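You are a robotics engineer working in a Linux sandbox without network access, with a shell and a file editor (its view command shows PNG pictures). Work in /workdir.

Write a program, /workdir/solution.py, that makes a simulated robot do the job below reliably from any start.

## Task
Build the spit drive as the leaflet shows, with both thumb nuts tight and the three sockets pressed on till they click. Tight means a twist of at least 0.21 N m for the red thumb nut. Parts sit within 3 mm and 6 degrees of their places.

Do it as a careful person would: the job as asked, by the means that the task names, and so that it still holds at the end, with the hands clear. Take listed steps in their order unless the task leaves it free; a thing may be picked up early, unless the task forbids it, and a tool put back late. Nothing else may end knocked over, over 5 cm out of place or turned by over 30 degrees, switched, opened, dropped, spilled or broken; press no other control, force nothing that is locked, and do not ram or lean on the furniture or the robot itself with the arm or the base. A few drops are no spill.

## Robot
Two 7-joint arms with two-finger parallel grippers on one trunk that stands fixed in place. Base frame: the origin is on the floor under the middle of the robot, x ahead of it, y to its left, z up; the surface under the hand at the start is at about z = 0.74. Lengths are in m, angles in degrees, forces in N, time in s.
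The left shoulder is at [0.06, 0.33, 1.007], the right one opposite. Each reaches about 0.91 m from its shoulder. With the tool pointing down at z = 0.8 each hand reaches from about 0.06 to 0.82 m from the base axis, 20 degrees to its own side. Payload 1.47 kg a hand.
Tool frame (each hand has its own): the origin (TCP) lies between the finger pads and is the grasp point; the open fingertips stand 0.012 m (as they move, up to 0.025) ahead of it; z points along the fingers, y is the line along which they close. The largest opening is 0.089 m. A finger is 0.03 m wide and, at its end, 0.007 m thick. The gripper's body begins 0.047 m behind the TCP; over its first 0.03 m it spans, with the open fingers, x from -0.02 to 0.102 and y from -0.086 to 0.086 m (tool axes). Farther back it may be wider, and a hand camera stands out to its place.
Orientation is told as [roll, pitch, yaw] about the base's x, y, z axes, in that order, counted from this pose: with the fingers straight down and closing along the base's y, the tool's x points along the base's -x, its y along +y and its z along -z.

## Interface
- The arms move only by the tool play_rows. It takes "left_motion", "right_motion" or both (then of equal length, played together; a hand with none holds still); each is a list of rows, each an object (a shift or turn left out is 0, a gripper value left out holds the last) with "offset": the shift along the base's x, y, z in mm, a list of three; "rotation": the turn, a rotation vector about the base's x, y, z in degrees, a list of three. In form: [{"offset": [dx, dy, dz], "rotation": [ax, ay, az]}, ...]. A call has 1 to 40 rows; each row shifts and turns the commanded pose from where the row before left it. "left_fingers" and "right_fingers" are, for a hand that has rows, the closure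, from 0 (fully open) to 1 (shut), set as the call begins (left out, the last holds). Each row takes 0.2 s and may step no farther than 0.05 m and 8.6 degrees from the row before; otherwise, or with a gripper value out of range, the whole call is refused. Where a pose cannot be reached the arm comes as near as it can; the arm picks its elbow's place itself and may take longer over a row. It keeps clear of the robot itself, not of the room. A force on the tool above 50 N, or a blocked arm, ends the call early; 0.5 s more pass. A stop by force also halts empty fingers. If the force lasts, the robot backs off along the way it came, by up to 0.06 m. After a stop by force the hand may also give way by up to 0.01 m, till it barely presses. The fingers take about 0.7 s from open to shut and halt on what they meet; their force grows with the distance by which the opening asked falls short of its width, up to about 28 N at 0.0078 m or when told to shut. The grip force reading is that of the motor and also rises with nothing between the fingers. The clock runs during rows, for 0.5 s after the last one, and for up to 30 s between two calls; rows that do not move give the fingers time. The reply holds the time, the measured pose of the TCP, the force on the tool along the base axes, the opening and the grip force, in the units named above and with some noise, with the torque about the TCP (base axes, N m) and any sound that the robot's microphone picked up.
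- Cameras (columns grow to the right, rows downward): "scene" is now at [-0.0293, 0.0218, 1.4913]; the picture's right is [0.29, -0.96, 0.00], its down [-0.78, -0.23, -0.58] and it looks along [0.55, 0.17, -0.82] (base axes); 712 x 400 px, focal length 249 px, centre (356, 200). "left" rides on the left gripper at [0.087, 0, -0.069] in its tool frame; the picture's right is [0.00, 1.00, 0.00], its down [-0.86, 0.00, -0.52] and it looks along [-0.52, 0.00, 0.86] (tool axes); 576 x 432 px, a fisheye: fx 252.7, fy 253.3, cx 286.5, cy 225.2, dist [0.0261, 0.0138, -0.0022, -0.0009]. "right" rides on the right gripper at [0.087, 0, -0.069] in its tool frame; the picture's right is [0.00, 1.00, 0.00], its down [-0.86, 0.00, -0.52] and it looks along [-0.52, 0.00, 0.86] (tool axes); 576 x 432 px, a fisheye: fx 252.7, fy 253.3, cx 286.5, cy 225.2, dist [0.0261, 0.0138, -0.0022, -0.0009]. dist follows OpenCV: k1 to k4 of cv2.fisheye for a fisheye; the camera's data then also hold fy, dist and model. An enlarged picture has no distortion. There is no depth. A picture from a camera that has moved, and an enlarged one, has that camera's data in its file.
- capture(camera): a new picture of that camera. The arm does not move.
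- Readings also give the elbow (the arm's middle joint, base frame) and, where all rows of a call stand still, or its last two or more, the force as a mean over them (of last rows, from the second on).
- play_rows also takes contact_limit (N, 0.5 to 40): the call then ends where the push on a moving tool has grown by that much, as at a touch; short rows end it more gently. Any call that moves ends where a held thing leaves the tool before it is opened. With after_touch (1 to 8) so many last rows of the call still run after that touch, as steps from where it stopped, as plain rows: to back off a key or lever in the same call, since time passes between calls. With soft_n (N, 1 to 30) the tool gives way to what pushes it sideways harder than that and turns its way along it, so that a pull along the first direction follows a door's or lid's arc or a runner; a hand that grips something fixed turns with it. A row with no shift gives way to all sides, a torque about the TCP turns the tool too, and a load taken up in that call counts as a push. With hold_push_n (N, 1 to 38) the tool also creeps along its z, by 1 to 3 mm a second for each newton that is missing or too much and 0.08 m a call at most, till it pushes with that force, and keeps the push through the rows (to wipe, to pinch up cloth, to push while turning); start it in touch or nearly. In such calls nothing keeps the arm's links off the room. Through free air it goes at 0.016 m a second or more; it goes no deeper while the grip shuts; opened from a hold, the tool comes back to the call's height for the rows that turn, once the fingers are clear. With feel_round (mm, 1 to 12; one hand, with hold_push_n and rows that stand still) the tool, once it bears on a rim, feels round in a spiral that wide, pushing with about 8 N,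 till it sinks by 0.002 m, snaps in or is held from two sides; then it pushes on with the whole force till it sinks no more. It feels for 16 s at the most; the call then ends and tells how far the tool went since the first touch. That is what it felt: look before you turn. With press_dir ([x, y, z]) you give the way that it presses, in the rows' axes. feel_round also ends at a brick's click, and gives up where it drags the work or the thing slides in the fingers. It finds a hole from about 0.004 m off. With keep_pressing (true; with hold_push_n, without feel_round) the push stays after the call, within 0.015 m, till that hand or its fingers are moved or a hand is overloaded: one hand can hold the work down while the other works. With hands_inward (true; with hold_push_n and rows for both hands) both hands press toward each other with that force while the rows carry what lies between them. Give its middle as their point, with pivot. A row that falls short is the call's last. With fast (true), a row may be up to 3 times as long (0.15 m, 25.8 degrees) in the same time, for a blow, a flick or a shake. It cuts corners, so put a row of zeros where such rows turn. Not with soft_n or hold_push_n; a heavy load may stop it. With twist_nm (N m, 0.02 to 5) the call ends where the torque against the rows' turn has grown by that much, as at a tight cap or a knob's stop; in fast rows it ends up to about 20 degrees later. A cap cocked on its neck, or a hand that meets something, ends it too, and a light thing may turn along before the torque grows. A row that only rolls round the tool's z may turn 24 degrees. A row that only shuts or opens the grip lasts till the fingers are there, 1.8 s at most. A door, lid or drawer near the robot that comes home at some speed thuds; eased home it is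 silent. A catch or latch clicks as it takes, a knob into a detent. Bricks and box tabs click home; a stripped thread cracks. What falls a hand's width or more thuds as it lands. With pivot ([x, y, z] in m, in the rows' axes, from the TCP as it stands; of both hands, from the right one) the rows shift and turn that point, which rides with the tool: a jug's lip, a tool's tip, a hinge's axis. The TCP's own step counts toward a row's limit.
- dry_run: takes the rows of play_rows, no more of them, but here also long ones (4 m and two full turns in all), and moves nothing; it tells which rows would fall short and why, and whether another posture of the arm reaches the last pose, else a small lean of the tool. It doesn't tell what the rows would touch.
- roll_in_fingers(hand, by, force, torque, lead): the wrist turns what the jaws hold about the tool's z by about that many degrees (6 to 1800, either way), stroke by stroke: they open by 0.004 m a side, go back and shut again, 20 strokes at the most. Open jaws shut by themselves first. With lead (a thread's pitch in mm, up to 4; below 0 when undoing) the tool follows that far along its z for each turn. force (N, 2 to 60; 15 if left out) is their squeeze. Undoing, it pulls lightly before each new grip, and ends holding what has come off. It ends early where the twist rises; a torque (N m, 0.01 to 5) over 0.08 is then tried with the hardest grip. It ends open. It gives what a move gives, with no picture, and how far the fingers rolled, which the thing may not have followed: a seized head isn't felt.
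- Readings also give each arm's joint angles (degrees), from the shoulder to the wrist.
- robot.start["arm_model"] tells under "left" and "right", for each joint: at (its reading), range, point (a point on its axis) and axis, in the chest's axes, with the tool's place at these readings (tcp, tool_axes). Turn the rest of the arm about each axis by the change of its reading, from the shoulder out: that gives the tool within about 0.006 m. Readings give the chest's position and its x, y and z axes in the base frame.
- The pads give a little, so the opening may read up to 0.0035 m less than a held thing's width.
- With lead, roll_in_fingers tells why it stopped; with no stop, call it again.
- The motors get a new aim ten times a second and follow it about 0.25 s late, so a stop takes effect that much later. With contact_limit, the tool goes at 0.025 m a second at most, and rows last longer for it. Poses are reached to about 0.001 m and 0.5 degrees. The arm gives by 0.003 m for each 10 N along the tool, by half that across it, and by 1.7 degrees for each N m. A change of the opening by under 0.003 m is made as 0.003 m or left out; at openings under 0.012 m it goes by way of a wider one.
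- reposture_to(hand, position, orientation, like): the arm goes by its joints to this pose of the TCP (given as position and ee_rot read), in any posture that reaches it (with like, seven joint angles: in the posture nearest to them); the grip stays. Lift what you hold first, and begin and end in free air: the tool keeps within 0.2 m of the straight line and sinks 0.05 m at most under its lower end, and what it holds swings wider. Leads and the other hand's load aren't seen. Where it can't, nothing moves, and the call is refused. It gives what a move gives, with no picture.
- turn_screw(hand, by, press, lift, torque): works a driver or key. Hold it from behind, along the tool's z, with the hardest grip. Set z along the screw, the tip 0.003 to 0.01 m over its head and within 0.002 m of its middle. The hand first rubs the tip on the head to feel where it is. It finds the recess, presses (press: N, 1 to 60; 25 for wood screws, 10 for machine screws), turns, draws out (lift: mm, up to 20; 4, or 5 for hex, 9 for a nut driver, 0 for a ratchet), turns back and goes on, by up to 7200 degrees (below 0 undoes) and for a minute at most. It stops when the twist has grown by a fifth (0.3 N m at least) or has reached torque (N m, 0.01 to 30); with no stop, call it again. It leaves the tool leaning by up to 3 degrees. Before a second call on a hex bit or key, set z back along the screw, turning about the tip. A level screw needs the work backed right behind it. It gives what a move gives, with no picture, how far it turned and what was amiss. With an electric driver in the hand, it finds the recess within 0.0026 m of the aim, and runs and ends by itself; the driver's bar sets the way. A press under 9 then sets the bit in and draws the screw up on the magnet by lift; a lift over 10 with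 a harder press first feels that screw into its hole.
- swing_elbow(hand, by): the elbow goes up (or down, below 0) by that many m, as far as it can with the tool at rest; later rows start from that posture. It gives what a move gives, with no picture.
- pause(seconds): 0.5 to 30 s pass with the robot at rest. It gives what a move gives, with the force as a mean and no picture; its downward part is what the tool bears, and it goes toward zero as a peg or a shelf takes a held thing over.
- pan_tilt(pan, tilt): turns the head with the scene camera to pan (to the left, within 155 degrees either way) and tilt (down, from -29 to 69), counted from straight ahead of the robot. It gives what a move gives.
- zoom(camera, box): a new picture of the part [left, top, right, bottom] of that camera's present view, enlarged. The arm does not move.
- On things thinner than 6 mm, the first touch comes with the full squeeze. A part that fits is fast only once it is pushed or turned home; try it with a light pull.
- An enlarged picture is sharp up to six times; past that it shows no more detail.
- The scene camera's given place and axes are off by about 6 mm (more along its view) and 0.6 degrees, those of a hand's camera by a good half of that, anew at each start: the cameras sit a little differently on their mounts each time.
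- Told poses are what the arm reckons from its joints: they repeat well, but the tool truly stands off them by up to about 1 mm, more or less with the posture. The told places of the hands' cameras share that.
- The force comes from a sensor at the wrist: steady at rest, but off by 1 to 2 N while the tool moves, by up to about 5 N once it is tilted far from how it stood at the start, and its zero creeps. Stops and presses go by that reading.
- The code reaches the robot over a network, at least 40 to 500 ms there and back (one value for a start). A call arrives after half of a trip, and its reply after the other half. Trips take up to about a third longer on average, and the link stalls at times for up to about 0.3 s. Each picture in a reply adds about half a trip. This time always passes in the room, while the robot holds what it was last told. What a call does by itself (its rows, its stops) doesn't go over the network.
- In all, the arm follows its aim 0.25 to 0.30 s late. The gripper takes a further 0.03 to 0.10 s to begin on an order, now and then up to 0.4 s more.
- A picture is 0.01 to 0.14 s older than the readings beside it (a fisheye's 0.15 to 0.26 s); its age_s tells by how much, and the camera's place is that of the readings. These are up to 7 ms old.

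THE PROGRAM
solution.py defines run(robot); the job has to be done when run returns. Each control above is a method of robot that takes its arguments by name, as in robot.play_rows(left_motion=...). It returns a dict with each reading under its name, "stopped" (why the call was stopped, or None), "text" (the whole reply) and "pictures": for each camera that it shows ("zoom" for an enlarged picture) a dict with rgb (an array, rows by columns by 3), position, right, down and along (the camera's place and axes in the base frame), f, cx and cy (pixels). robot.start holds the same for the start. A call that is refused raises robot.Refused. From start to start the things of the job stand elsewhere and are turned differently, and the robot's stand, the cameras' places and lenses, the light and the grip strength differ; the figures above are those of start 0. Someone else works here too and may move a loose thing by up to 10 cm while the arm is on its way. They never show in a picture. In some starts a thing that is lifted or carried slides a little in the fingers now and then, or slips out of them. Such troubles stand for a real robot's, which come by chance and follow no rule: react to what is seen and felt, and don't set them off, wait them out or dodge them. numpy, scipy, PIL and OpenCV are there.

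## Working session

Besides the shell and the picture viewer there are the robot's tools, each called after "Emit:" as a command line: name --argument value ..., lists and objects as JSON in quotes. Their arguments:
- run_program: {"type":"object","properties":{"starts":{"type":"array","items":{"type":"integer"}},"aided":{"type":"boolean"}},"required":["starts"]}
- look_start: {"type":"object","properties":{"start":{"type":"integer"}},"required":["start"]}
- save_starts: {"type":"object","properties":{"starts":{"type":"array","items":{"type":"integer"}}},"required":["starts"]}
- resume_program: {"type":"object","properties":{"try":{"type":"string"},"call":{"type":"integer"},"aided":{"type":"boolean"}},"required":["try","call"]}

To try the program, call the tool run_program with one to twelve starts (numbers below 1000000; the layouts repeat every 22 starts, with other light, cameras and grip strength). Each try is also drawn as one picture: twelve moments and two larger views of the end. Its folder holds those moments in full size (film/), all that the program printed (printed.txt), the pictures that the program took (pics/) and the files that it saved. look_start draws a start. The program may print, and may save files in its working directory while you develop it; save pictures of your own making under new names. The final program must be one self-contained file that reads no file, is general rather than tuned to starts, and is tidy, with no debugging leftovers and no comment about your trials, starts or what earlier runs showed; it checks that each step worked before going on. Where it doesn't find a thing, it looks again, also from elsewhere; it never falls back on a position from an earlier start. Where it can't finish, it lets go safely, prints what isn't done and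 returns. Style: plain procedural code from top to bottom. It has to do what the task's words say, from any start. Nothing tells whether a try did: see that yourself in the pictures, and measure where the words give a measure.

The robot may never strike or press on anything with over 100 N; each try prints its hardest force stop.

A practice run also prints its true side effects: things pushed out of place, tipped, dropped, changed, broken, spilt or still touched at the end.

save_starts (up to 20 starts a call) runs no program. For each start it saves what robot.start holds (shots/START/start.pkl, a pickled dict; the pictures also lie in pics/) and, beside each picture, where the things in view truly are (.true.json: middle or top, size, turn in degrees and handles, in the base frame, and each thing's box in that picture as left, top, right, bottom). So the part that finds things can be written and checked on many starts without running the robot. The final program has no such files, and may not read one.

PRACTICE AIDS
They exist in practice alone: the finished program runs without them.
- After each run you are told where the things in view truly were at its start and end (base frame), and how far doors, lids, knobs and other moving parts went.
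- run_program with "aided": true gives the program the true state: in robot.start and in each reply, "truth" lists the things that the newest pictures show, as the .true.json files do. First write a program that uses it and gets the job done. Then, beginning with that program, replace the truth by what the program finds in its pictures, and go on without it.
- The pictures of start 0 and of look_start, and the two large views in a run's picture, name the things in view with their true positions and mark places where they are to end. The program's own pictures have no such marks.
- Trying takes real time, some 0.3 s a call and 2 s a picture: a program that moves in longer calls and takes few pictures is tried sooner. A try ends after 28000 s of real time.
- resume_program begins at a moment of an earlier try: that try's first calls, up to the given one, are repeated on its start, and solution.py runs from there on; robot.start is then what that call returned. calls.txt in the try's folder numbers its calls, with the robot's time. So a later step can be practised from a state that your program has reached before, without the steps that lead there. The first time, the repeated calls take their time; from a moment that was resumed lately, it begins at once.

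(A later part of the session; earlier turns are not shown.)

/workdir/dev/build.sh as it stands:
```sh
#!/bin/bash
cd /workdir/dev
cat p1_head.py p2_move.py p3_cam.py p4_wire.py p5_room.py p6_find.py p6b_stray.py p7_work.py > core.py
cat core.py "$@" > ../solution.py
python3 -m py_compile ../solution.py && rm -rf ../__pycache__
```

Emit:
run_program --starts '[20,21,110,111,112,113,114,115,116,117]'

```text
start 20: the program ran to its end; ended at 1064 s after 422 calls; force stops 2, the hardest at 51 N; side effects: none; picture: runs/047_start20/film.png
truly, at the start (base frame, m): large brass gear middle [0.345, 0.407, 0.763], turned -167.0 degrees; large brass gear middle [0.574, 0.441, 0.763], turned 38.0 degrees; large brass gear middle [0.625, 0.263, 0.763], turned 112.0 degrees; small white gear middle [0.609, -0.285, 0.752], turned -39.0 degrees; spacer sleeve middle [0.261, 0.301, 0.753], turned 47.0 degrees; small white gear middle [0.379, -0.335, 0.752], turned 40.0 degrees; spacer sleeve middle [0.341, 0.228, 0.753], turned -161.0 degrees; blue bearing bar middle [0.357, -0.005, 0.758], turned -92.0 degrees; red thumb nut middle [0.571, -0.071, 0.749], turned -129.0 degrees; red thumb nut middle [0.549, -0.135, 0.749], turned -147.0 degrees; black spit socket middle [0.269, -0.182, 0.756], turned 46.0 degrees; black spit socket middle [0.481, -0.311, 0.756], turned 73.0 degrees; black spit socket middle [0.658, -0.438, 0.756], turned -25.0 degrees; bar rest middle [0.357, -0.005, 0.747], turned -92.0 degrees
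truly, at the end (base frame, m): large brass gear middle [0.475, -0.04, 0.813], turned 146.0 degrees; large brass gear middle [0.475, 0.073, 0.813], turned 0.0 degrees; large brass gear middle [0.475, -0.153, 0.813], turned 74.0 degrees; small white gear middle [0.475, 0.016, 0.802], turned 15.0 degrees; spacer sleeve middle [0.475, 0.138, 0.803], turned 67.0 degrees; small white gear middle [0.475, -0.097, 0.802], turned 42.0 degrees; spacer sleeve middle [0.475, -0.218, 0.803], turned -137.0 degrees; blue bearing bar middle [0.475, -0.04, 0.82], turned -90.0 degrees; red thumb nut middle [0.475, 0.138, 0.833], turned -111.0 degrees; red thumb nut middle [0.475, -0.218, 0.833], turned -132.0 degrees; black spit socket middle [0.475, 0.073, 0.841], turned 90.0 degrees; black spit socket middle [0.475, -0.04, 0.841], turned 89.0 degrees; black spit socket middle [0.475, -0.153, 0.841], turned 0.0 degrees
the socket does not sit right on its post; trying again
The spit drive is built.

start 21: the program ran to its end; ended at 976 s after 390 calls; force stops 1, the hardest at 50 N; side effects: none; picture: runs/047_start21/film.png
truly, at the start (base frame, m): large brass gear middle [0.643, 0.264, 0.763], turned 59.0 degrees; large brass gear middle [0.47, 0.302, 0.763], turned -49.0 degrees; large brass gear middle [0.425, 0.434, 0.763], turned 175.0 degrees; small white gear middle [0.394, -0.176, 0.752], turned 116.0 degrees; spacer sleeve middle [0.561, 0.126, 0.753], turned 134.0 degrees; small white gear middle [0.519, -0.314, 0.752], turned 11.0 degrees; spacer sleeve middle [0.645, 0.414, 0.753], turned 73.0 degrees; blue bearing bar middle [0.312, 0.027, 0.758], turned -89.0 degrees; red thumb nut middle [0.601, -0.388, 0.749], turned 147.0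 degrees; red thumb nut middle [0.449, -0.335, 0.749], turned 171.0 degrees; black spit socket middle [0.38, 0.006, 0.756], turned -174.0 degrees; black spit socket middle [0.542, -0.183, 0.756], turned -114.0 degrees; black spit socket middle [0.487, -0.414, 0.756], turned -175.0 degrees; bar rest middle [0.312, 0.027, 0.747], turned -89.0 degrees
truly, at the end (base frame, m): large brass gear middle [0.475, -0.153, 0.813], turned 17.0 degrees; large brass gear middle [0.475, -0.04, 0.813], turned -73.0 degrees; large brass gear middle [0.475, 0.073, 0.813], turned 145.0 degrees; small white gear middle [0.475, 0.016, 0.802], turned 165.0 degrees; spacer sleeve middle [0.475, -0.218, 0.803], turned 68.0 degrees; small white gear middle [0.475, -0.096, 0.802], turned 17.0 degrees; spacer sleeve middle [0.475, 0.138, 0.803], turned -23.0 degrees; blue bearing bar middle [0.475, -0.039, 0.82], turned -90.0 degrees; red thumb nut middle [0.475, -0.218, 0.833], turned 167.0 degrees; red thumb nut middle [0.475, 0.138, 0.833], turned -140.0 degrees; black spit socket middle [0.475, 0.073, 0.841], turned 179.0 degrees; black spit socket middle [0.475, -0.04, 0.842], turned -90.0 degrees; black spit socket middle [0.475, -0.153, 0.841], turned 180.0 degrees
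the fingers did not get the brass gear; trying again
the brass gear is not where it was; trying again
The spit drive is built.

start 110: the program ran to its end; ended at 1026 s after 389 calls; force stops 0; side effects: none; picture: runs/047_start110/film.png
truly, at the start (base frame, m): large brass gear middle [0.676, 0.309, 0.763], turned 22.0 degrees; large brass gear middle [0.586, 0.491, 0.763], turned -28.0 degrees; large brass gear middle [0.463, 0.516, 0.763], turned 135.0 degrees; small white gear middle [0.761, -0.156, 0.752], turned 71.0 degrees; spacer sleeve middle [0.453, 0.608, 0.753], turned 97.0 degrees; small white gear middle [0.493, -0.242, 0.752], turned -52.0 degrees; spacer sleeve middle [0.339, 0.32, 0.753], turned -162.0 degrees; blue bearing bar middle [0.434, 0.24, 0.758], turned -93.0 degrees; red thumb nut middle [0.395, -0.215, 0.749], turned 168.0 degrees; red thumb nut middle [0.51, -0.046, 0.749], turned -60.0 degrees; black spit socket middle [0.348, -0.157, 0.756], turned -149.0 degrees; black spit socket middle [0.437, -0.097, 0.756], turned 139.0 degrees; black spit socket middle [0.711, -0.289, 0.756], turned 67.0 degrees; bar rest middle [0.434, 0.24, 0.747], turned -93.0 degrees
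truly, at the end (base frame, m): large brass gear middle [0.575, 0.047, 0.813], turned -1.0 degrees; large brass gear middle [0.575, 0.16, 0.813], turned -55.0 degrees; large brass gear middle [0.575, 0.273, 0.813], turned 107.0 degrees; small white gear middle [0.575, 0.216, 0.802], turned 107.0 degrees; spacer sleeve middle [0.575, 0.338, 0.803], turned 149.0 degrees; small white gear middle [0.575, 0.103, 0.802], turned -43.0 degrees; spacer sleeve middle [0.575, -0.018, 0.803], turned 111.0 degrees; blue bearing bar middle [0.574, 0.16, 0.82], turned -90.0 degrees; red thumb nut middle [0.575, -0.018, 0.833], turned -165.0 degrees; red thumb nut middle [0.575, 0.338, 0.833], turned 78.0 degrees; black spit socket middle [0.575, 0.16, 0.841], turned -89.0 degrees; black spit socket middle [0.575, 0.273, 0.841], turned 180.0 degrees; black spit socket middle [0.575, 0.046, 0.841], turned 89.0 degrees
the fingers did not get the brass gear; trying again
the brass gear is not where it was; trying again
The spit drive is built.

start 111: the program ran to its end; ended at 1664 s after 657 calls; force stops 0; side effects: none; picture: runs/047_start111/film.png
truly, at the start (base frame, m): large brass gear middle [0.679, 0.399, 0.763], turned 138.0 degrees; large brass gear middle [0.386, 0.447, 0.763], turned 22.0 degrees; large brass gear middle [0.419, 0.264, 0.763], turned -146.0 degrees; small white gear middle [0.381, -0.272, 0.752], turned -88.0 degrees; spacer sleeve middle [0.25, 0.33, 0.753], turned -174.0 degrees; small white gear middle [0.472, -0.347, 0.752], turned -38.0 degrees; spacer sleeve middle [0.365, 0.166, 0.753], turned 57.0 degrees; blue bearing bar middle [0.29, -0.094, 0.758], turned -89.0 degrees; red thumb nut middle [0.321,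 -0.438, 0.749], turned -130.0 degrees; red thumb nut middle [0.601, -0.272, 0.749], turned -14.0 degrees; black spit socket middle [0.415, -0.132, 0.756], turned 170.0 degrees; black spit socket middle [0.536, -0.254, 0.756], turned 138.0 degrees; black spit socket middle [0.59, -0.412, 0.756], turned 166.0 degrees; bar rest middle [0.29, -0.094, 0.747], turned -89.0 degrees
truly, at the end (base frame, m): large brass gear middle [0.475, -0.04, 0.813], turned 126.0 degrees; large brass gear middle [0.475, 0.073, 0.813], turned -17.0 degrees; large brass gear middle [0.475, -0.154, 0.813], turned 179.0 degrees; small white gear middle [0.475, 0.016, 0.802], turned -44.0 degrees; spacer sleeve middle [0.475, -0.218, 0.803], turned 91.0 degrees; small white gear middle [0.475, -0.097, 0.802], turned -13.0 degrees; spacer sleeve middle [0.475, 0.138, 0.803], turned 51.0 degrees; blue bearing bar middle [0.476, -0.04, 0.82], turned -90.0 degrees; red thumb nut middle [0.475, -0.218, 0.833], turned -92.0 degrees; red thumb nut middle [0.475, 0.138, 0.833], turned 14.0 degrees; black spit socket middle [0.475, -0.04, 0.841], turned 90.0 degrees; black spit socket middle [0.475, 0.073, 0.841], turned -90.0 degrees; black spit socket middle [0.475, -0.154, 0.841], turned -180.0 degrees
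the brass gear slipped out of the fingers; trying again
the fingers did not get the brass gear; trying again
the brass gear is not where it was; trying again
the white gear slipped out of the fingers; trying again
the sleeve is not where it was; trying again
the right hand was stopped on its way: the arm does not reach there; trying again
the left hand was stopped on its way: the arm does not reach there; trying again
no hand can take the socket to its place; trying again
Standing a stray socket where a hand can take it.
the socket does not sit right on its post; trying again
Standing a stray socket where a hand can take it.
The spit drive is built.

start 112: the program ran to its end; ended at 953 s after 378 calls; force stops 0; side effects: none; picture: runs/047_start112/film.png
truly, at the start (base frame, m): large brass gear middle [0.686, 0.162, 0.763], turned 111.0 degrees; large brass gear middle [0.59, 0.453, 0.763], turned -147.0 degrees; large brass gear middle [0.548, 0.216, 0.763], turned -41.0 degrees; small white gear middle [0.741, -0.328, 0.752], turned 174.0 degrees; spacer sleeve middle [0.698, 0.244, 0.753], turned 40.0 degrees; small white gear middle [0.541, -0.446, 0.752], turned -109.0 degrees; spacer sleeve middle [0.676, 0.299, 0.753], turned -126.0 degrees; blue bearing bar middle [0.398, 0.017, 0.758], turned -101.0 degrees; red thumb nut middle [0.656, -0.047, 0.749], turned -15.0 degrees; red thumb nut middle [0.385, -0.238, 0.749], turned -177.0 degrees; black spit socket middle [0.504, -0.542, 0.756], turned -112.0 degrees; black spit socket middle [0.339, -0.301, 0.756], turned 109.0 degrees; black spit socket middle [0.411, -0.493, 0.756], turned 13.0 degrees; bar rest middle [0.398, 0.017, 0.747], turned -101.0 degrees
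truly, at the end (base frame, m): large brass gear middle [0.575, -0.153, 0.813], turned 89.0 degrees; large brass gear middle [0.575, 0.073, 0.813], turned -180.0 degrees; large brass gear middle [0.575, -0.04, 0.813], turned -55.0 degrees; small white gear middle [0.575, 0.017, 0.802], turned -166.0 degrees; spacer sleeve middle [0.575, -0.218, 0.803], turned 44.0 degrees; small white gear middle [0.575, -0.096, 0.802], turned -103.0 degrees; spacer sleeve middle [0.575, 0.138, 0.803], turned 145.0 degrees; blue bearing bar middle [0.575, -0.04, 0.82], turned -90.0 degrees; red thumb nut middle [0.575, 0.138, 0.833], turned 28.0 degrees; red thumb nut middle [0.575, -0.218, 0.833], turned -177.0 degrees; black spit socket middle [0.575, -0.153, 0.841], turned -89.0 degrees; black spit socket middle [0.575, 0.073, 0.841], turned 90.0 degrees; black spit socket middle [0.575, -0.04, 0.841], turned 90.0 degrees
The spit drive is built.

start 113: the program ran to its end; ended at 970 s after 406 calls; force stops 0; side effects: none; picture: runs/047_start113/film.png
truly, at the start (base frame, m): large brass gear middle [0.627, 0.356, 0.763], turned 25.0 degrees; large brass gear middle [0.473, 0.574, 0.763], turned -64.0 degrees; large brass gear middle [0.445, 0.372, 0.763], turned -52.0 degrees; small white gear middle [0.653, -0.247, 0.752], turned -69.0 degrees; spacer sleeve middle [0.347, 0.447, 0.753], turned 78.0 degrees; small white gear middle [0.51, -0.174, 0.752], turned -30.0 degrees; spacer sleeve middle [0.353, 0.384, 0.753], turned -80.0 degrees; blue bearing bar middle [0.399, 0.087, 0.758], turned -94.0 degrees; red thumb nut middle [0.39, -0.312, 0.749], turned 77.0 degrees; red thumb nut middle [0.503, -0.019, 0.749], turned 26.0 degrees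; black spit socket middle [0.498, 0.106, 0.756], turned 86.0 degrees; black spit socket middle [0.368, -0.159, 0.756], turned 126.0 degrees; black spit socket middle [0.737, -0.377, 0.756], turned -80.0 degrees; bar rest middle [0.399, 0.087, 0.747], turned -94.0 degrees
truly, at the end (base frame, m): large brass gear middle [0.575, -0.053, 0.813], turned -2.0 degrees; large brass gear middle [0.575, 0.173, 0.813], turned -108.0 degrees; large brass gear middle [0.575, 0.06, 0.813], turned -72.0 degrees; small white gear middle [0.575, 0.004, 0.802], turned -73.0 degrees; spacer sleeve middle [0.575, 0.237, 0.803], turned 147.0 degrees; small white gear middle [0.575, 0.116, 0.802], turned 46.0 degrees; spacer sleeve middle [0.575, -0.118, 0.803], turned 179.0 degrees; blue bearing bar middle [0.575, 0.061, 0.82], turned -90.0 degrees; red thumb nut middle [0.575, -0.118, 0.833], turned 93.0 degrees; red thumb nut middle [0.575, 0.238, 0.833], turned 25.0 degrees; black spit socket middle [0.575, 0.173, 0.841], turned 90.0 degrees; black spit socket middle [0.575, 0.06, 0.841], turned -180.0 degrees; black spit socket middle [0.575, -0.053, 0.841], turned -90.0 degrees
the fingers did not get the white gear; trying again
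the white gear is not where it was; trying again
The spit drive is built.

start 114: the program ran to its end; ended at 1057 s after 427 calls; force stops 0; side effects: none; picture: runs/047_start114/film.png
truly, at the start (base frame, m): large brass gear middle [0.561, 0.283, 0.763], turned 77.0 degrees; large brass gear middle [0.389, 0.593, 0.763], turned 26.0 degrees; large brass gear middle [0.351, 0.418, 0.763], turned -159.0 degrees; small white gear middle [0.376, -0.261, 0.752], turned 159.0 degrees; spacer sleeve middle [0.602, 0.386, 0.753], turned -79.0 degrees; small white gear middle [0.399, -0.171, 0.752], turned -48.0 degrees; spacer sleeve middle [0.435, 0.388, 0.753], turned -98.0 degrees; blue bearing bar middle [0.301, 0.108, 0.758], turned -84.0 degrees; red thumb nut middle [0.507, -0.056, 0.749], turned 174.0 degrees; red thumb nut middle [0.438, -0.288, 0.749], turned 2.0 degrees; black spit socket middle [0.508, -0.173, 0.756], turned 168.0 degrees; black spit socket middle [0.395, 0.123, 0.756], turned 162.0 degrees; black spit socket middle [0.558, -0.089, 0.756], turned -121.0 degrees; bar rest middle [0.301, 0.108, 0.747], turned -84.0 degrees
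truly, at the end (base frame, m): large brass gear middle [0.475, 0.047, 0.813], turned 53.0 degrees; large brass gear middle [0.475, 0.273, 0.813], turned -13.0 degrees; large brass gear middle [0.475, 0.16, 0.813], turned -179.0 degrees; small white gear middle [0.475, 0.103, 0.802], turned 165.0 degrees; spacer sleeve middle [0.475, -0.018, 0.803], turned -132.0 degrees; small white gear middle [0.475, 0.217, 0.802], turned 10.0 degrees; spacer sleeve middle [0.475, 0.338, 0.803], turned -68.0 degrees; blue bearing bar middle [0.476, 0.16, 0.82], turned -90.0 degrees; red thumb nut middle [0.475, 0.338, 0.833], turned -95.0 degrees; red thumb nut middle [0.475, -0.018, 0.833], turned 13.0 degrees; black spit socket middle [0.475, 0.047, 0.841], turned 180.0 degrees; black spit socket middle [0.475, 0.273, 0.841], turned 180.0 degrees; black spit socket middle [0.475, 0.16, 0.841], turned -92.0 degrees
the thumb nut slipped out of the fingers; trying again
The spit drive is built.

start 115: the program ran to its end; ended at 1033 s after 409 calls; force stops 0; side effects: none; picture: runs/047_start115/film.png
truly, at the start (base frame, m): large brass gear middle [0.727, 0.195, 0.763], turned -106.0 degrees; large brass gear middle [0.689, 0.429, 0.763], turned 104.0 degrees; large brass gear middle [0.506, 0.406, 0.763], turned -21.0 degrees; small white gear middle [0.578, -0.379, 0.752], turned -16.0 degrees; spacer sleeve middle [0.401, 0.305, 0.753], turned 163.0 degrees; small white gear middle [0.728, 0.075, 0.752], turned 46.0 degrees; spacer sleeve middle [0.606, 0.553, 0.753], turned -112.0 degrees; blue bearing bar middle [0.496, 0.108, 0.758], turned -104.0 degrees; red thumb nut middle [0.469, -0.214, 0.749], turned -17.0 degrees; red thumb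 nut middle [0.557, -0.156, 0.749], turned 87.0 degrees; black spit socket middle [0.447, -0.296, 0.756], turned 44.0 degrees; black spit socket middle [0.41, -0.156, 0.756], turned -175.0 degrees; black spit socket middle [0.662, -0.157, 0.756], turned 117.0 degrees; bar rest middle [0.496, 0.108, 0.747], turned -104.0 degrees
truly, at the end (base frame, m): large brass gear middle [0.625, -0.003, 0.813], turned -110.0 degrees; large brass gear middle [0.625, 0.11, 0.813], turned 89.0 degrees; large brass gear middle [0.625, 0.223, 0.813], turned -36.0 degrees; small white gear middle [0.625, 0.054, 0.802], turned -13.0 degrees; spacer sleeve middle [0.625, -0.068, 0.803], turned 78.0 degrees; small white gear middle [0.625, 0.167, 0.802], turned 46.0 degrees; spacer sleeve middle [0.625, 0.288, 0.803], turned -47.0 degrees; blue bearing bar middle [0.626, 0.11, 0.82], turned -90.0 degrees; red thumb nut middle [0.625, -0.068, 0.833], turned -9.0 degrees; red thumb nut middle [0.625, 0.288, 0.833], turned 129.0 degrees; black spit socket middle [0.625, -0.003, 0.841], turned 89.0 degrees; black spit socket middle [0.625, 0.223, 0.841], turned -180.0 degrees; black spit socket middle [0.625, 0.11, 0.841], turned -180.0 degrees
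the fingers did not get the brass gear; trying again
the brass gear is not where it was; trying again
The spit drive is built.

start 116: the program ran to its end; ended at 1148 s after 398 calls; force stops 0; side effects: none; picture: runs/047_start116/film.png
truly, at the start (base frame, m): large brass gear middle [0.769, 0.205, 0.763], turned 53.0 degrees; large brass gear middle [0.492, 0.334, 0.763], turned -119.0 degrees; large brass gear middle [0.721, 0.363, 0.763], turned 63.0 degrees; small white gear middle [0.874, -0.288, 0.752], turned 65.0 degrees; spacer sleeve middle [0.642, 0.526, 0.753], turned -152.0 degrees; small white gear middle [0.638, -0.333, 0.752], turned -23.0 degrees; spacer sleeve middle [0.624, 0.443, 0.753], turned 25.0 degrees; blue bearing bar middle [0.55, -0.039, 0.758], turned -82.0 degrees; red thumb nut middle [0.715, -0.181, 0.749], turned 97.0 degrees; red thumb nut middle [0.761, -0.022, 0.749], turned 51.0 degrees; black spit socket middle [0.727, -0.425, 0.756], turned -149.0 degrees; black spit socket middle [0.463, -0.129, 0.756], turned -110.0 degrees; black spit socket middle [0.543, -0.284, 0.756], turned -104.0 degrees; bar rest middle [0.55, -0.039, 0.747], turned -82.0 degrees
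truly, at the end (base frame, m): large brass gear middle [0.675, -0.053, 0.813], turned 39.0 degrees; large brass gear middle [0.675, 0.06, 0.813], turned -143.0 degrees; large brass gear middle [0.675, 0.173, 0.813], turned 56.0 degrees; small white gear middle [0.675, 0.116, 0.802], turned 103.0 degrees; spacer sleeve middle [0.675, 0.238, 0.803], turned -79.0 degrees; small white gear middle [0.675, 0.003, 0.802], turned -21.0 degrees; spacer sleeve middle [0.675, -0.119, 0.803], turned -45.0 degrees; blue bearing bar middle [0.675, 0.061, 0.82], turned -90.0 degrees; red thumb nut middle [0.675, -0.118, 0.833], turned 172.0 degrees; red thumb nut middle [0.675, 0.238, 0.833], turned 109.0 degrees; black spit socket middle [0.675, -0.053, 0.841], turned -90.0 degrees; black spit socket middle [0.675, 0.173, 0.841], turned -91.0 degrees; black spit socket middle [0.675, 0.06, 0.841], turned -91.0 degrees
The spit drive is built.

start 117: the program ran to its end; ended at 938 s after 376 calls; force stops 0; side effects: none; picture: runs/047_start117/film.png
truly, at the start (base frame, m): large brass gear middle [0.734, 0.103, 0.763], turned -67.0 degrees; large brass gear middle [0.528, 0.456, 0.763], turned 139.0 degrees; large brass gear middle [0.478, 0.325, 0.763], turned -128.0 degrees; small white gear middle [0.753, -0.017, 0.752], turned 152.0 degrees; spacer sleeve middle [0.402, 0.423, 0.753], turned -71.0 degrees; small white gear middle [0.548, -0.184, 0.752], turned 173.0 degrees; spacer sleeve middle [0.723, 0.309, 0.753], turned -22.0 degrees; blue bearing bar middle [0.465, 0.06, 0.758], turned -90.0 degrees; red thumb nut middle [0.394, -0.027, 0.749], turned 147.0 degrees; red thumb nut middle [0.514, -0.33, 0.749], turned -20.0 degrees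; black spit socket middle [0.48, -0.217, 0.756], turned -121.0 degrees; black spit socket middle [0.611, -0.237, 0.756], turned 109.0 degrees; black spit socket middle [0.76, -0.114, 0.756], turned 13.0 degrees; bar rest middle [0.465, 0.06, 0.747], turned -90.0 degrees
truly, at the end (base frame, m): large brass gear middle [0.625, -0.053, 0.813], turned -73.0 degrees; large brass gear middle [0.625, 0.173, 0.813], turned 126.0 degrees; large brass gear middle [0.625, 0.06, 0.813], turned -144.0 degrees; small white gear middle [0.625, 0.117, 0.802], turned 166.0 degrees; spacer sleeve middle [0.625, 0.238, 0.803], turned -171.0 degrees; small white gear middle [0.625, 0.003, 0.802], turned 166.0 degrees; spacer sleeve middle [0.625, -0.118, 0.803], turned -62.0 degrees; blue bearing bar middle [0.626, 0.06, 0.82], turned -90.0 degrees; red thumb nut middle [0.625, 0.238, 0.833], turned -175.0 degrees; red thumb nut middle [0.625, -0.118, 0.833], turned 7.0 degrees; black spit socket middle [0.625, 0.06, 0.841], turned -90.0 degrees; black spit socket middle [0.625, -0.053, 0.841], turned 90.0 degrees; black spit socket middle [0.625, 0.173, 0.841], turned 0.0 degrees
The spit drive is built.
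```

```bash
cd /workdir; ls runs/047_start21 runs/047_start21/film | head -40; head -c 1500 runs/047_start21/calls.txt; echo; for d in runs/047_*; do echo $d snap $(grep -c -i snap $d/calls.txt) torque $(grep -c 'torque asked' $d/calls.txt) thud $(grep -c -i thud $d/calls.txt) crack $(grep -c -i crack $d/calls.txt) left $(grep -c 'left the tool' $d/calls.txt); done
```

```text
runs/047_start21:
calls.txt
film
film.png
pics
printed.txt
solution.py

runs/047_start21/film:
00_0s.png
01_23s.png
02_66s.png
03_93s.png
04_139s.png
05_178s.png
06_249s.png
07_312s.png
08_454s.png
09_648s.png
10_908s.png
11_976s.png
1 3.0 s reposture_to
2 6.2 s reposture_to
3 10.4 s play_rows
4 10.5 s zoom
5 11.4 s zoom
6 13.7 s play_rows
7 13.8 s zoom
8 15.2 s zoom
9 16.8 s play_rows
10 17.0 s zoom
11 18.3 s zoom
12 23.1 s play_rows
13 25.0 s reposture_to
14 30.0 s play_rows
15 30.1 s zoom
16 32.2 s play_rows
17 32.2 s zoom
18 35.1 s play_rows
19 35.2 s zoom
20 37.3 s play_rows
21 37.4 s zoom
22 40.2 s play_rows
23 40.3 s zoom
24 42.8 s play_rows
25 42.8 s zoom
26 50.0 s play_rows
27 50.1 s zoom
28 53.5 s play_rows
29 53.5 s zoom
30 56.7 s play_rows
31 56.8 s zoom
32 59.8 s play_rows
33 61.2 s reposture_to
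34 66.4 s play_rows
35 66.5 s zoom
36 68.6 s play_rows
37 68.7 s zoom
38 71.5 s play_rows
39 71.6 s zoom
40 73.7 s play_rows
41 73.7 s zoom
42 76.4 s play_rows
43 76.5 s zoom
44 79.0 s play_rows
45 79.0 s zoom
46 86.4 s play_rows
47 86.4 s zoom
48 89.9 s play_rows
49 90.0 s zoom
50 93.2 s play_rows
51 93.3 s zoom
52 96.8 s play_rows
53 96.8 s zoom
54 99.0 s play_rows
55 100.2 s play_rows
56 102.7 s play_rows
57 103.5 s play_rows
58 104.8 s play_rows
59 112.1 s play_rows
60 112.1 s zoom
61 115.2 s play_rows
62 116.2 s play_rows
63 117.8 s play_rows
64 119.2 s play_rows
65 120.8 s play_rows
66 120.9 s zoom
67 123.8 s play_rows
68 123.9 s zoom
69 126.0 s play_rows
70 127.2 s play_rows
71 129.8 s play_rows
72 131.0 s play_rows
73 139.3 s play_rows
74 139.3 s zoom
75 142.5 s play_rows
76 143.4 s play_rows
77 144.3 s play_rows
78 145.1 s play_rows
79 145.9 s play_rows
80 147.8 s play_rows
81 148.8 s play_ro
runs/047_start110 snap 0 torque 0 thud 0 crack 0 left 0
runs/047_start111 snap 0 torque 0 thud 0 crack 0 left 0
runs/047_start112 snap 0 torque 0 thud 0 crack 0 left 0
runs/047_start113 snap 0 torque 0 thud 0 crack 0 left 0
runs/047_start114 snap 0 torque 0 thud 0 crack 0 left 0
runs/047_start115 snap 0 torque 0 thud 0 crack 0 left 0
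runs/047_start116 snap 0 torque 0 thud 0 crack 0 left 0
runs/047_start117 snap 0 torque 0 thud 0 crack 0 left 0
runs/047_start20 snap 0 torque 0 thud 0 crack 0 left 0
runs/047_start21 snap 0 torque 0 thud 0 crack 0 left 0
```

View /workdir/runs/047_start111/film.png

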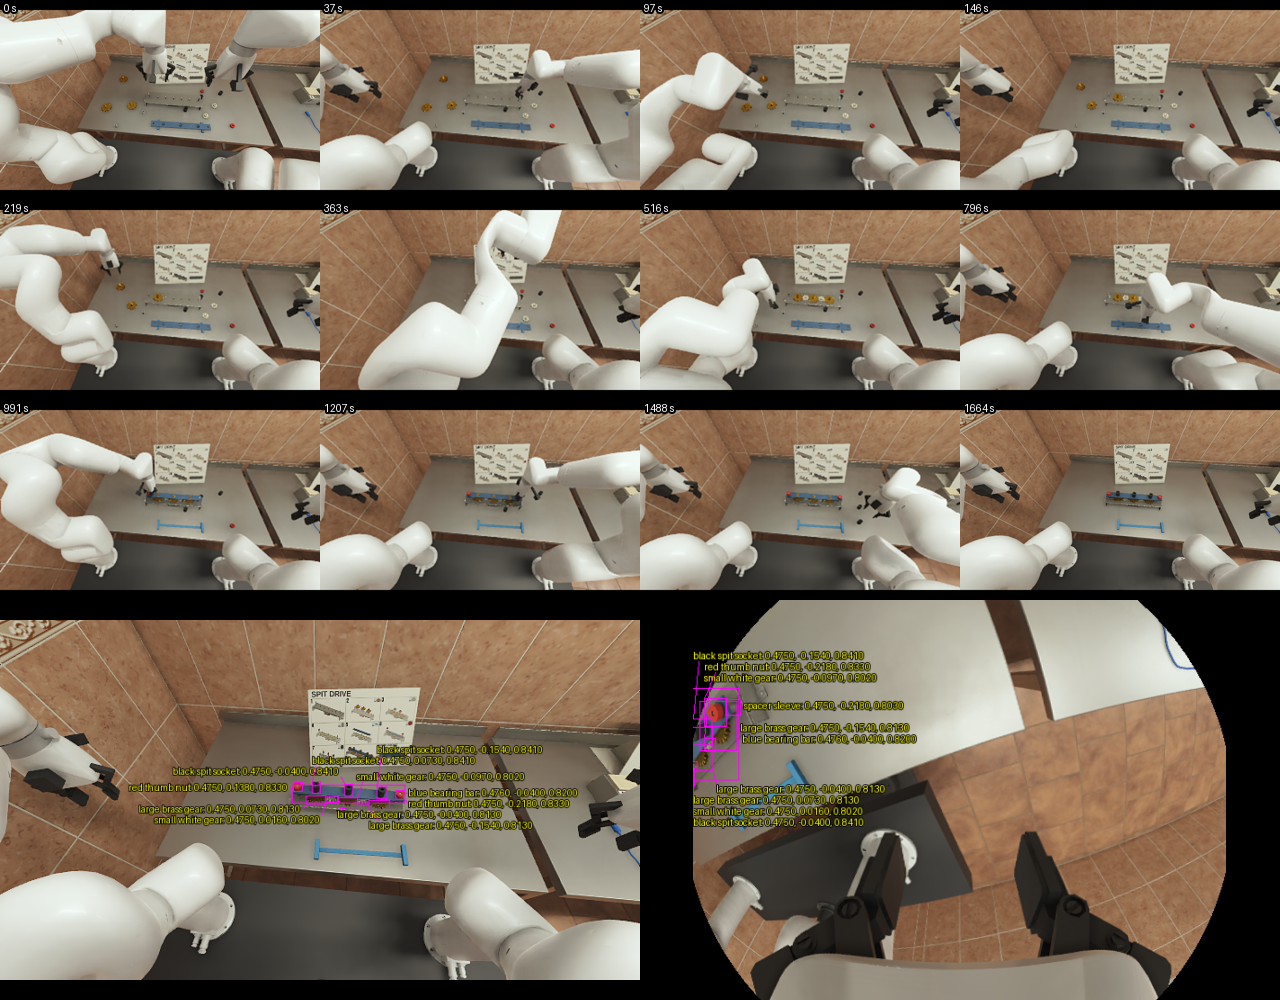

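```bash
cd /workdir/dev
./build.sh debug.py; cat lg.sh lg2.sh
```

```text
#!/bin/bash
# short log of a run
for d in /workdir/runs/$1*; do echo "--- $d"; grep -v "   \. \|  parts\|== move" $d/log.txt | python3 /workdir/dev/lg.py $2; done
#!/bin/bash
# rescue lines of a run
for d in /workdir/runs/$1*; do echo "--- $d"; grep -E " (FORCED|PRINT|stray|truly|rescue|EXC|END)" $d/log.txt | sed 's/  */ /g; s/\[ /[/g; s/np.float64//g; s/; trying again//' | cut -c1-${2:-130} | awk '!(/PRINT/ && p==$4$5$6$7$8$9){print} {p=$4$5$6$7$8$9}' | head -${3:-45}; done
```

Emit:
run_program --starts '[111,20,21]' --aided true

```text
start 111: the program ran to its end; ended at 1322 s after 519 calls; force stops 0; side effects: none; picture: runs/048_start111/film.png
truly, at the start (base frame, m): large brass gear middle [0.679, 0.399, 0.763], turned 138.0 degrees; large brass gear middle [0.386, 0.447, 0.763], turned 22.0 degrees; large brass gear middle [0.419, 0.264, 0.763], turned -146.0 degrees; small white gear middle [0.381, -0.272, 0.752], turned -88.0 degrees; spacer sleeve middle [0.25, 0.33, 0.753], turned -174.0 degrees; small white gear middle [0.472, -0.347, 0.752], turned -38.0 degrees; spacer sleeve middle [0.365, 0.166, 0.753], turned 57.0 degrees; blue bearing bar middle [0.29, -0.094, 0.758], turned -89.0 degrees; red thumb nut middle [0.321, -0.438, 0.749], turned -130.0 degrees; red thumb nut middle [0.601, -0.272, 0.749], turned -14.0 degrees; black spit socket middle [0.415, -0.132, 0.756], turned 170.0 degrees; black spit socket middle [0.536, -0.254, 0.756], turned 138.0 degrees; black spit socket middle [0.59, -0.412, 0.756], turned 166.0 degrees; bar rest middle [0.29, -0.094, 0.747], turned -89.0 degrees
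truly, at the end (base frame, m): large brass gear middle [0.475, -0.04, 0.813], turned 89.0 degrees; large brass gear middle [0.475, 0.073, 0.813], turned -19.0 degrees; large brass gear middle [0.475, -0.153, 0.813], turned 179.0 degrees; small white gear middle [0.475, 0.016, 0.802], turned -70.0 degrees; spacer sleeve middle [0.475, 0.137, 0.803], turned 145.0 degrees; small white gear middle [0.475, -0.097, 0.802], turned -12.0 degrees; spacer sleeve middle [0.475, -0.218, 0.803], turned 17.0 degrees; blue bearing bar middle [0.476, -0.04, 0.82], turned -90.0 degrees; red thumb nut middle [0.475, -0.218, 0.833], turned -92.0 degrees; red thumb nut middle [0.475, 0.138, 0.833], turned 36.0 degrees; black spit socket middle [0.475, -0.04, 0.841], turned 90.0 degrees; black spit socket middle [0.475, 0.073, 0.841], turned -90.0 degrees; black spit socket middle [0.476, -0.153, 0.841], turned -177.0 degrees
something is in the fingers' way to the sleeve; trying again
something is in the fingers' way to the sleeve; trying again
the sleeve slipped out of the fingers; trying again
Standing a stray sleeve where a hand can take it.
Standing a stray sleeve where a hand can take it.
no hand can take the socket to its place; trying again
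Standing a stray socket where a hand can take it.
The spit drive is built.

start 20: the program ran to its end; ended at 1029 s after 418 calls; force stops 1, the hardest at 53 N; side effects: none; picture: runs/048_start20/film.png
truly, at the start (base frame, m): large brass gear middle [0.345, 0.407, 0.763], turned -167.0 degrees; large brass gear middle [0.574, 0.441, 0.763], turned 38.0 degrees; large brass gear middle [0.625, 0.263, 0.763], turned 112.0 degrees; small white gear middle [0.609, -0.285, 0.752], turned -39.0 degrees; spacer sleeve middle [0.261, 0.301, 0.753], turned 47.0 degrees; small white gear middle [0.379, -0.335, 0.752], turned 40.0 degrees; spacer sleeve middle [0.341, 0.228, 0.753], turned -161.0 degrees; blue bearing bar middle [0.357, -0.005, 0.758], turned -92.0 degrees; red thumb nut middle [0.571, -0.071, 0.749], turned -129.0 degrees; red thumb nut middle [0.549, -0.135, 0.749], turned -147.0 degrees; black spit socket middle [0.269, -0.182, 0.756], turned 46.0 degrees; black spit socket middle [0.481, -0.311, 0.756], turned 73.0 degrees; black spit socket middle [0.658, -0.438, 0.756], turned -25.0 degrees; bar rest middle [0.357, -0.005, 0.747], turned -92.0 degrees
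truly, at the end (base frame, m): large brass gear middle [0.475, -0.04, 0.813], turned 144.0 degrees; large brass gear middle [0.475, 0.073, 0.813], turned 0.0 degrees; large brass gear middle [0.475, -0.153, 0.813], turned 70.0 degrees; small white gear middle [0.475, 0.016, 0.802], turned -13.0 degrees; spacer sleeve middle [0.475, 0.138, 0.803], turned 66.0 degrees; small white gear middle [0.475, -0.097, 0.802], turned 47.0 degrees; spacer sleeve middle [0.475, -0.218, 0.803], turned -138.0 degrees; blue bearing bar middle [0.476, -0.04, 0.82], turned -90.0 degrees; red thumb nut middle [0.475, 0.138, 0.833], turned -103.0 degrees; red thumb nut middle [0.475, -0.218, 0.833], turned 180.0 degrees; black spit socket middle [0.475, 0.073, 0.841], turned 91.0 degrees; black spit socket middle [0.475, -0.04, 0.841], turned 90.0 degrees; black spit socket middle [0.475, -0.153, 0.841], turned 0.0 degrees
the fingers did not get the thumb nut; trying again
the thumb nut is not where it was; trying again
The spit drive is built.

start 21: the program ran to its end; ended at 926 s after 384 calls; force stops 1, the hardest at 52 N; side effects: none; picture: runs/048_start21/film.png
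truly, at the start (base frame, m): large brass gear middle [0.643, 0.264, 0.763], turned 59.0 degrees; large brass gear middle [0.47, 0.302, 0.763], turned -49.0 degrees; large brass gear middle [0.425, 0.434, 0.763], turned 175.0 degrees; small white gear middle [0.394, -0.176, 0.752], turned 116.0 degrees; spacer sleeve middle [0.561, 0.126, 0.753], turned 134.0 degrees; small white gear middle [0.519, -0.314, 0.752], turned 11.0 degrees; spacer sleeve middle [0.645, 0.414, 0.753], turned 73.0 degrees; blue bearing bar middle [0.312, 0.027, 0.758], turned -89.0 degrees; red thumb nut middle [0.601, -0.388, 0.749], turned 147.0 degrees; red thumb nut middle [0.449, -0.335, 0.749], turned 171.0 degrees; black spit socket middle [0.38, 0.006, 0.756], turned -174.0 degrees; black spit socket middle [0.542, -0.183, 0.756], turned -114.0 degrees; black spit socket middle [0.487, -0.414, 0.756], turned -175.0 degrees; bar rest middle [0.312, 0.027, 0.747], turned -89.0 degrees
truly, at the end (base frame, m): large brass gear middle [0.475, -0.153, 0.813], turned 15.0 degrees; large brass gear middle [0.475, -0.04, 0.813], turned -73.0 degrees; large brass gear middle [0.475, 0.073, 0.813], turned 145.0 degrees; small white gear middle [0.475, 0.016, 0.802], turned 105.0 degrees; spacer sleeve middle [0.476, -0.218, 0.803], turned 58.0 degrees; small white gear middle [0.475, -0.097, 0.802], turned 20.0 degrees; spacer sleeve middle [0.475, 0.138, 0.803], turned -22.0 degrees; blue bearing bar middle [0.476, -0.039, 0.82], turned -90.0 degrees; red thumb nut middle [0.475, -0.218, 0.833], turned 168.0 degrees; red thumb nut middle [0.475, 0.138, 0.833], turned -147.0 degrees; black spit socket middle [0.475, 0.073, 0.841], turned 179.0 degrees; black spit socket middle [0.475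, -0.04, 0.842], turned -89.0 degrees; black spit socket middle [0.475, -0.153, 0.841], turned 180.0 degrees
The spit drive is built.
```

```bash
cd /workdir; for s in 21 20 111; do echo "-- $s"; grep -E " (push|press|seat socket|seat thumb)" runs/048_start$s/log.txt | sed 's/  */ /g; s/\[ /[/g' | cut -c1-130; grep -c "torque asked" runs/048_start$s/log.txt; done
```

```text
-- 21
#228 390s seat thumb nut [-0.6 0.4 7.5] -41.55 0.94 [-0.375 0.656 8.031] 0.95
#238 565s seat thumb nut [-0.2 0. 0.8] -41.54 0.91 [-0.188 0. 0.812] 0.91
#258 594s seat thumb nut [0.5 0.6 8.4] -71.75 0.90 [-0.094 0.562 7.563] 0.89
#266 760s seat thumb nut [0. -0.1 0.1] -71.75 0.90 [0. -0.094 0.062] 0.90
#283 799s seat socket [-0.5 0.5 6. ] -1.14 0.84 [-1.031 0.469 5.313] 0.84
#301 823s push [-2.59 1.439 -18. -0.005 0.566 0. ] 24.00 True
#301 823s press 4.51 True
#304 826s seat socket [0.1 -0.1 1.2] -1.13 0.94 [0.094 -0.094 1.188] 0.94
#326 856s seat socket [-0.5 0.5 7.7] 0.89 0.93 [-0.375 0.563 7.937] 0.93
#337 867s push [-1.27 -1.333 -13.5 -0.029 0.565 0. ] 12.90 True
#337 867s press 5.61 True
#340 870s seat socket [0.7 1. 2.9] 0.89 0.95 [0.656 1.031 2.875] 0.95
#364 906s seat socket [0.5 0.1 5.6] -0.62 0.85 [0.656 0.281 6.063] 0.86
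#378 919s push [-2.643 -1.195 -18. -0.126 0.142 0. ] -0.70 True
#378 919s press 4.41 True
#381 922s seat socket [0.8 0.5 1.4] -0.30 0.96 [0.844 0.562 1.563] 0.96
2
-- 20
#253 465s seat thumb nut [-0.1 -0.3 7.2] -59.63 0.92 [-0. -0.375 7.375] 0.92
#263 639s seat thumb nut [-0.4 0.1 0.1] -59.64 0.90 [-0.469 0.188 -0.125] 0.89
#285 673s seat thumb nut [-0.3 -0.1 7.7] -125.53 0.88 [-0.375 -0.094 7.563] 0.88
#296 838s seat thumb nut [0.2 0. 0. ] -125.53 0.92 [0.094 -0.094 -0.125] 0.92
#318 871s seat socket [0.4 0. 6.2] 0.80 0.94 [0.281 -0.563 5.313] 0.95
#334 898s push [-2.256 1.317 -15. -0.007 0.216 0. ] 18.30 True
#334 898s press 5.31 True
#337 900s seat socket [1.1 -1.1 1.7] 0.79 0.96 [1.031 -1.031 1.563] 0.96
#360 940s seat socket [0.7 0.3 7.1] -0.56 0.94 [0.656 0.281 7. ] 0.94
#373 954s push [-3.995 -2.92 -21. -0.363 0.625 0. ] 0.10 True
#373 954s press 5.61 True
#376 956s seat socket [0.8 0.3 1.6] -0.24 0.97 [0.75 0.281 1.562] 0.97
#398 1006s seat socket [0.7 -0.3 5.4] -0.19 0.92 [1.312 -0.094 6.25 ] 0.93
#412 1021s push [-4.253 -1.309 -19.5 0.16 0.393 0. ] 25.70 True
#412 1021s press 5.01 True
#415 1023s seat socket [0.8 0. 1. ] -0.19 0.97 [0.844 0. 1.094] 0.97
2
-- 111
#334 665s seat thumb nut [-0.2 -0.1 7.9] -47.53 0.96 [-0.188 -0.094 7.844] 0.96
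#347 841s seat thumb nut [-0.5 0.2 -0.6] -47.34 0.90 [-0.469 0.188 -0.5 ] 0.90
#375 894s seat thumb nut [0.1 0.4 7.8] -54.33 0.91 [-0.188 0.375 7.375] 0.91
#383 1056s seat thumb nut [-0.4 0. -0.2] -54.33 0.89 [-0.469 0. -0.313] 0.89
#428 1175s seat socket [0.7 0.7 6.7] 0.58 0.89 [0.656 0.656 6.625] 0.89
#441 1198s push [-2.742 1.785 -16.5 0.102 0.502 0. ] 20.80 True
#441 1198s press 5.31 True
#444 1201s seat socket [0.8 0. 0.7] 0.45 0.96 [0.75 0. 0.625] 0.96
#465 1237s seat socket [0.5 0.1 6.8] 0.60 0.88 [0.563 0.188 6.906] 0.88
#479 1251s push [-2.144 -2.223 -16.5 0.13 0.235 0. ] 18.70 True
#479 1251s press 5.61 True
#482 1254s seat socket [0.4 0. 1.3] 0.60 0.97 [0.469 0. 1.469] 0.97
#498 1297s seat socket [1.3 1.5 3. ] 3.36 0.72 [2.625 3.562 5.313] 0.83
#513 1313s push [-2.434 -1.486 -18. 0.031 0.079 0. ] 27.70 True
#513 1313s press 3.11 True
#516 1316s seat socket [0.8 1.1 0.8] 2.72 0.93 [1.781 1.5 2.406] 0.91
2
```

```bash
cd /workdir; grep -v "   \. " runs/048_start111/log.txt | sed 's/  */ /g; s/\[ /[/g; s/np.float64//g' | awk '/move_part sleeve/{p=1} p' | grep -v " parts " | cut -c1-170 | head -90
```

```text
#153 265s == move_part sleeve 0
#157 276s measure sleeve [-0.3 0.3 0. ] 0.80
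#157 276s plan sleeve 6 right [0.25 0.329 0.772 72. 4. ] [0.476 0.137 0.822 84.026 4. ] 8.67 
#160 281s PRINT something is in the fingers' way to the sleeve; trying again
#163 292s == move_part sleeve 50
#165 295s measure sleeve [-0.525 -0.525 0. ] 0.79
#165 295s plan sleeve 6 left [0.25 0.329 0.771 48. 0. ] [0.476 0.137 0.821 90.026 0. ] 5.25 
#168 300s PRINT something is in the fingers' way to the sleeve; trying again
#171 305s == move_part sleeve -50
#173 308s measure sleeve [0. -0.15 0. ] 0.81
#173 308s plan sleeve 6 left [0.25 0.328 0.772 -48. -4. ] [0.475 0.137 0.822 -90.161 -4. ] 6.33 
#181 324s grip sleeve [0.113 -0.113 -0.337] 0.00 0.00 0.79 [0.793 0.807 0.807]
#184 330s touch -0.60
#187 333s seat sleeve [-0.4 -0.7 -0.8] -131.86 0.52 [0. 0.469 -2.656] 0.54
#187 333s == move_part sleeve -50
#191 344s measure sleeve [-1.35 -0.525 0. ] 0.86
#191 344s plan sleeve 0 left [0.365 0.165 0.773 -84. 8. ] [0.474 -0.219 0.823 -84.161 8. ] 9.47 
#196 357s PRINT the sleeve slipped out of the fingers; trying again
#202 371s fixture leaflet [676.5 -95.375 737. 97.097] [673.875 -95.75 738.125 97.21 ] 0.97
#205 373s fixture bar [289.686 -94.865 753.25 91.207] [289.686 -94.865 753.25 91.207] 0.97
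#208 377s fixture rest [314.186 -41.615 768.25 90.823] [314.936 -41.615 768.625 90.823] 0.30
#208 377s knocked [673.875 -95.75 97.21 ] [289.686 -94.865 91.207]
#222 417s hunch sleeve 1.07[337. -82. 750.] 0.94[332. -89. 750.] 0.85[445. -172. 750.] 0.76[445. 6. 750.]
#228 441s stray sleeve 3 [335.2 -83.7 749.5] [0.697 -0.715 0.048] 0.65
#228 441s PRINT Standing a stray sleeve where a hand can take it.
#228 441s rescue left [0.348 -0.091 0.768 -30.722 0. ] [0. 0. 0.01] 50.00 0.05 0.26 45.01
#251 498s stray sleeve 3 [559.814 330.017 749.5 ] [0.022 -1. 0.005] 0.68
#251 498s PRINT Standing a stray sleeve where a hand can take it.
#251 498s rescue left [0.56 0.322 0.772 -88.735 -20. ] [0. 0. 0.01] 70.00 0.04 0.00 13.52
#270 548s stray sleeve 3 [560.8 312.138 752.5 ] [0. 0. 1.] 0.77
#270 548s == move_part sleeve 100
#272 558s measure sleeve [-0.45 -0.15 0. ] 0.83
#272 558s plan sleeve 0 left [0.56 0.312 0.773 90. -8. ] [0.474 -0.219 0.823 83.839 -8. ] 16.94 
#282 580s grip sleeve [-1.013 0.225 -1.012] 0.00 0.00 0.85 [0.854 0.886 0.772]
#288 589s touch 0.10
#291 592s seat sleeve [0.3 -0.4 -0.4] -95.74 0.60 [0.375 -0.281 -0.125] 0.60
#291 592s == move_part bar 0
#295 603s measure bar [0.875 0.188 0.25 ] 0.87
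#295 603s way out [-0. -0. 0.] 0
#297 605s measure bar [-0.5 0. -0.875] 0.87
#297 605s plan bar 3 right [0.29 -0.095 0.773 91.29 0. ] [0.476 -0.041 0.836 90.026 0. ] 6.09 
#306 620s grip bar [-0.375 -0.469 -0.094] 0.00 0.00 0.62 [0.619 0.636 0.636]
#312 628s touch -0.82
#315 631s seat bar [0.3 0.6 -0.9] 0.16 0.78 [0.281 0.563 -0.875] 0.78
#315 631s == move_part thumb nut 0
#319 641s measure thumb nut [0.225 -1.05 0. ] 0.95
#319 641s plan thumb nut 6 right [0.601 -0.272 0.77 6. 0. ] [0.476 0.137 0.861 48.026 0. ] 1.46 
#328 658s grip thumb nut [-1.069 -1.519 0.169] 0.00 0.00 0.82 [0.822 0.813 0.813]
#331 662s touch -0.30
#334 665s seat thumb nut [-0.2 -0.1 7.9] -47.53 0.96 [-0.188 -0.094 7.844] 0.96
#347 841s seat thumb nut [-0.5 0.2 -0.6] -47.34 0.90 [-0.469 0.188 -0.5 ] 0.90
#347 841s == move_part thumb nut 0
#355 861s stray thumb nut 3 [322.131 -438.596 752.75 ] [0. -0.036 0.999] 0.74
#355 861s == move_part thumb nut 0
#357 870s measure thumb nut [0.3 -0.9 0. ] 0.93
#357 870s plan thumb nut 0 right [0.322 -0.439 0.77 -24. 0. ] [0.476 -0.219 0.861 12.026 0. ] 1.36 
#366 885s grip thumb nut [-1.8 -1.519 0.056] 0.00 0.00 0.83 [0.834 0.844 0.844]
#372 892s touch 0.00
#375 894s seat thumb nut [0.1 0.4 7.8] -54.33 0.91 [-0.188 0.375 7.375] 0.91
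#383 1056s seat thumb nut [-0.4 0. -0.2] -54.33 0.89 [-0.469 0. -0.313] 0.89
#383 1056s == move_part socket 0
#383 1056s PRINT no hand can take the socket to its place; trying again
#385 1066s == move_part socket 50
#391 1087s stray socket 3 [415.331 -132.071 757. ] [0. 0. 1.] 0.67
#391 1087s PRINT Standing a stray socket where a hand can take it.
#391 1087s rescue right [0.406 -0.132 0.773 0. 30. ] [-0.045 0. 0.078] 0.00 0.05 0.00 -23.25
#412 1141s stray socket 3 [462.08 -379.777 756.5 ] [0. 0. 1.] 0.75
#412 1141s == move_part socket 50
#414 1149s measure socket [0.225 0.075 0. ] 0.89
#414 1149s plan socket 5 right [0.537 -0.254 0.773 -42.798 0. ] [0.476 0.072 0.863 90.026 0. ] 10.35 
#420 1165s grip socket [-2.531 -0.731 0.113] 0.36 0.00 0.81 [0.809 0.821 0.821]
#423 1169s touch 4.31
#424 1171s help 0 2.51
#425 1172s touch 0.61
#428 1175s seat socket [0.7 0.7 6.7] 0.58 0.89 [0.656 0.656 6.625] 0.89
#441 1198s push [-2.742 1.785 -16.5 0.102 0.502 0. ] 20.80 True
#441 1198s press 5.31 True
#444 1201s seat socket [0.8 0. 0.7] 0.45 0.96 [0.75 0. 0.625] 0.96
#444 1201s == move_part socket 50
#448 1210s measure socket [-0.225 0.15 0. ] 0.94
#448 1210s plan socket 3 right [0.462 -0.38 0.773 43.18 0. ] [0.475 -0.041 0.863 53.839 0. ] 2.20 
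#454 1224s grip socket [-0.619 -1.238 0. ] 0.72 0.00 0.77 [0.769 0.77 0.77 ]
#460 1231s touch 4.40
#461 1233s help 0 2.10
#462 1234s touch 0.60
#465 1237s seat socket [0.5 0.1 6.8] 0.60 0.88 [0.563 0.188 6.906] 0.88
#479 1251s push [-2.144 -2.223 -16.5 0.13 0.235 0. ] 18.70 True
#479 1251s press 5.61 True
#482 1254s seat socket [0.4 0. 1.3] 0.60 0.97 [0.469 0. 1.469] 0.97
#482 1254s == move_part socket 50
```

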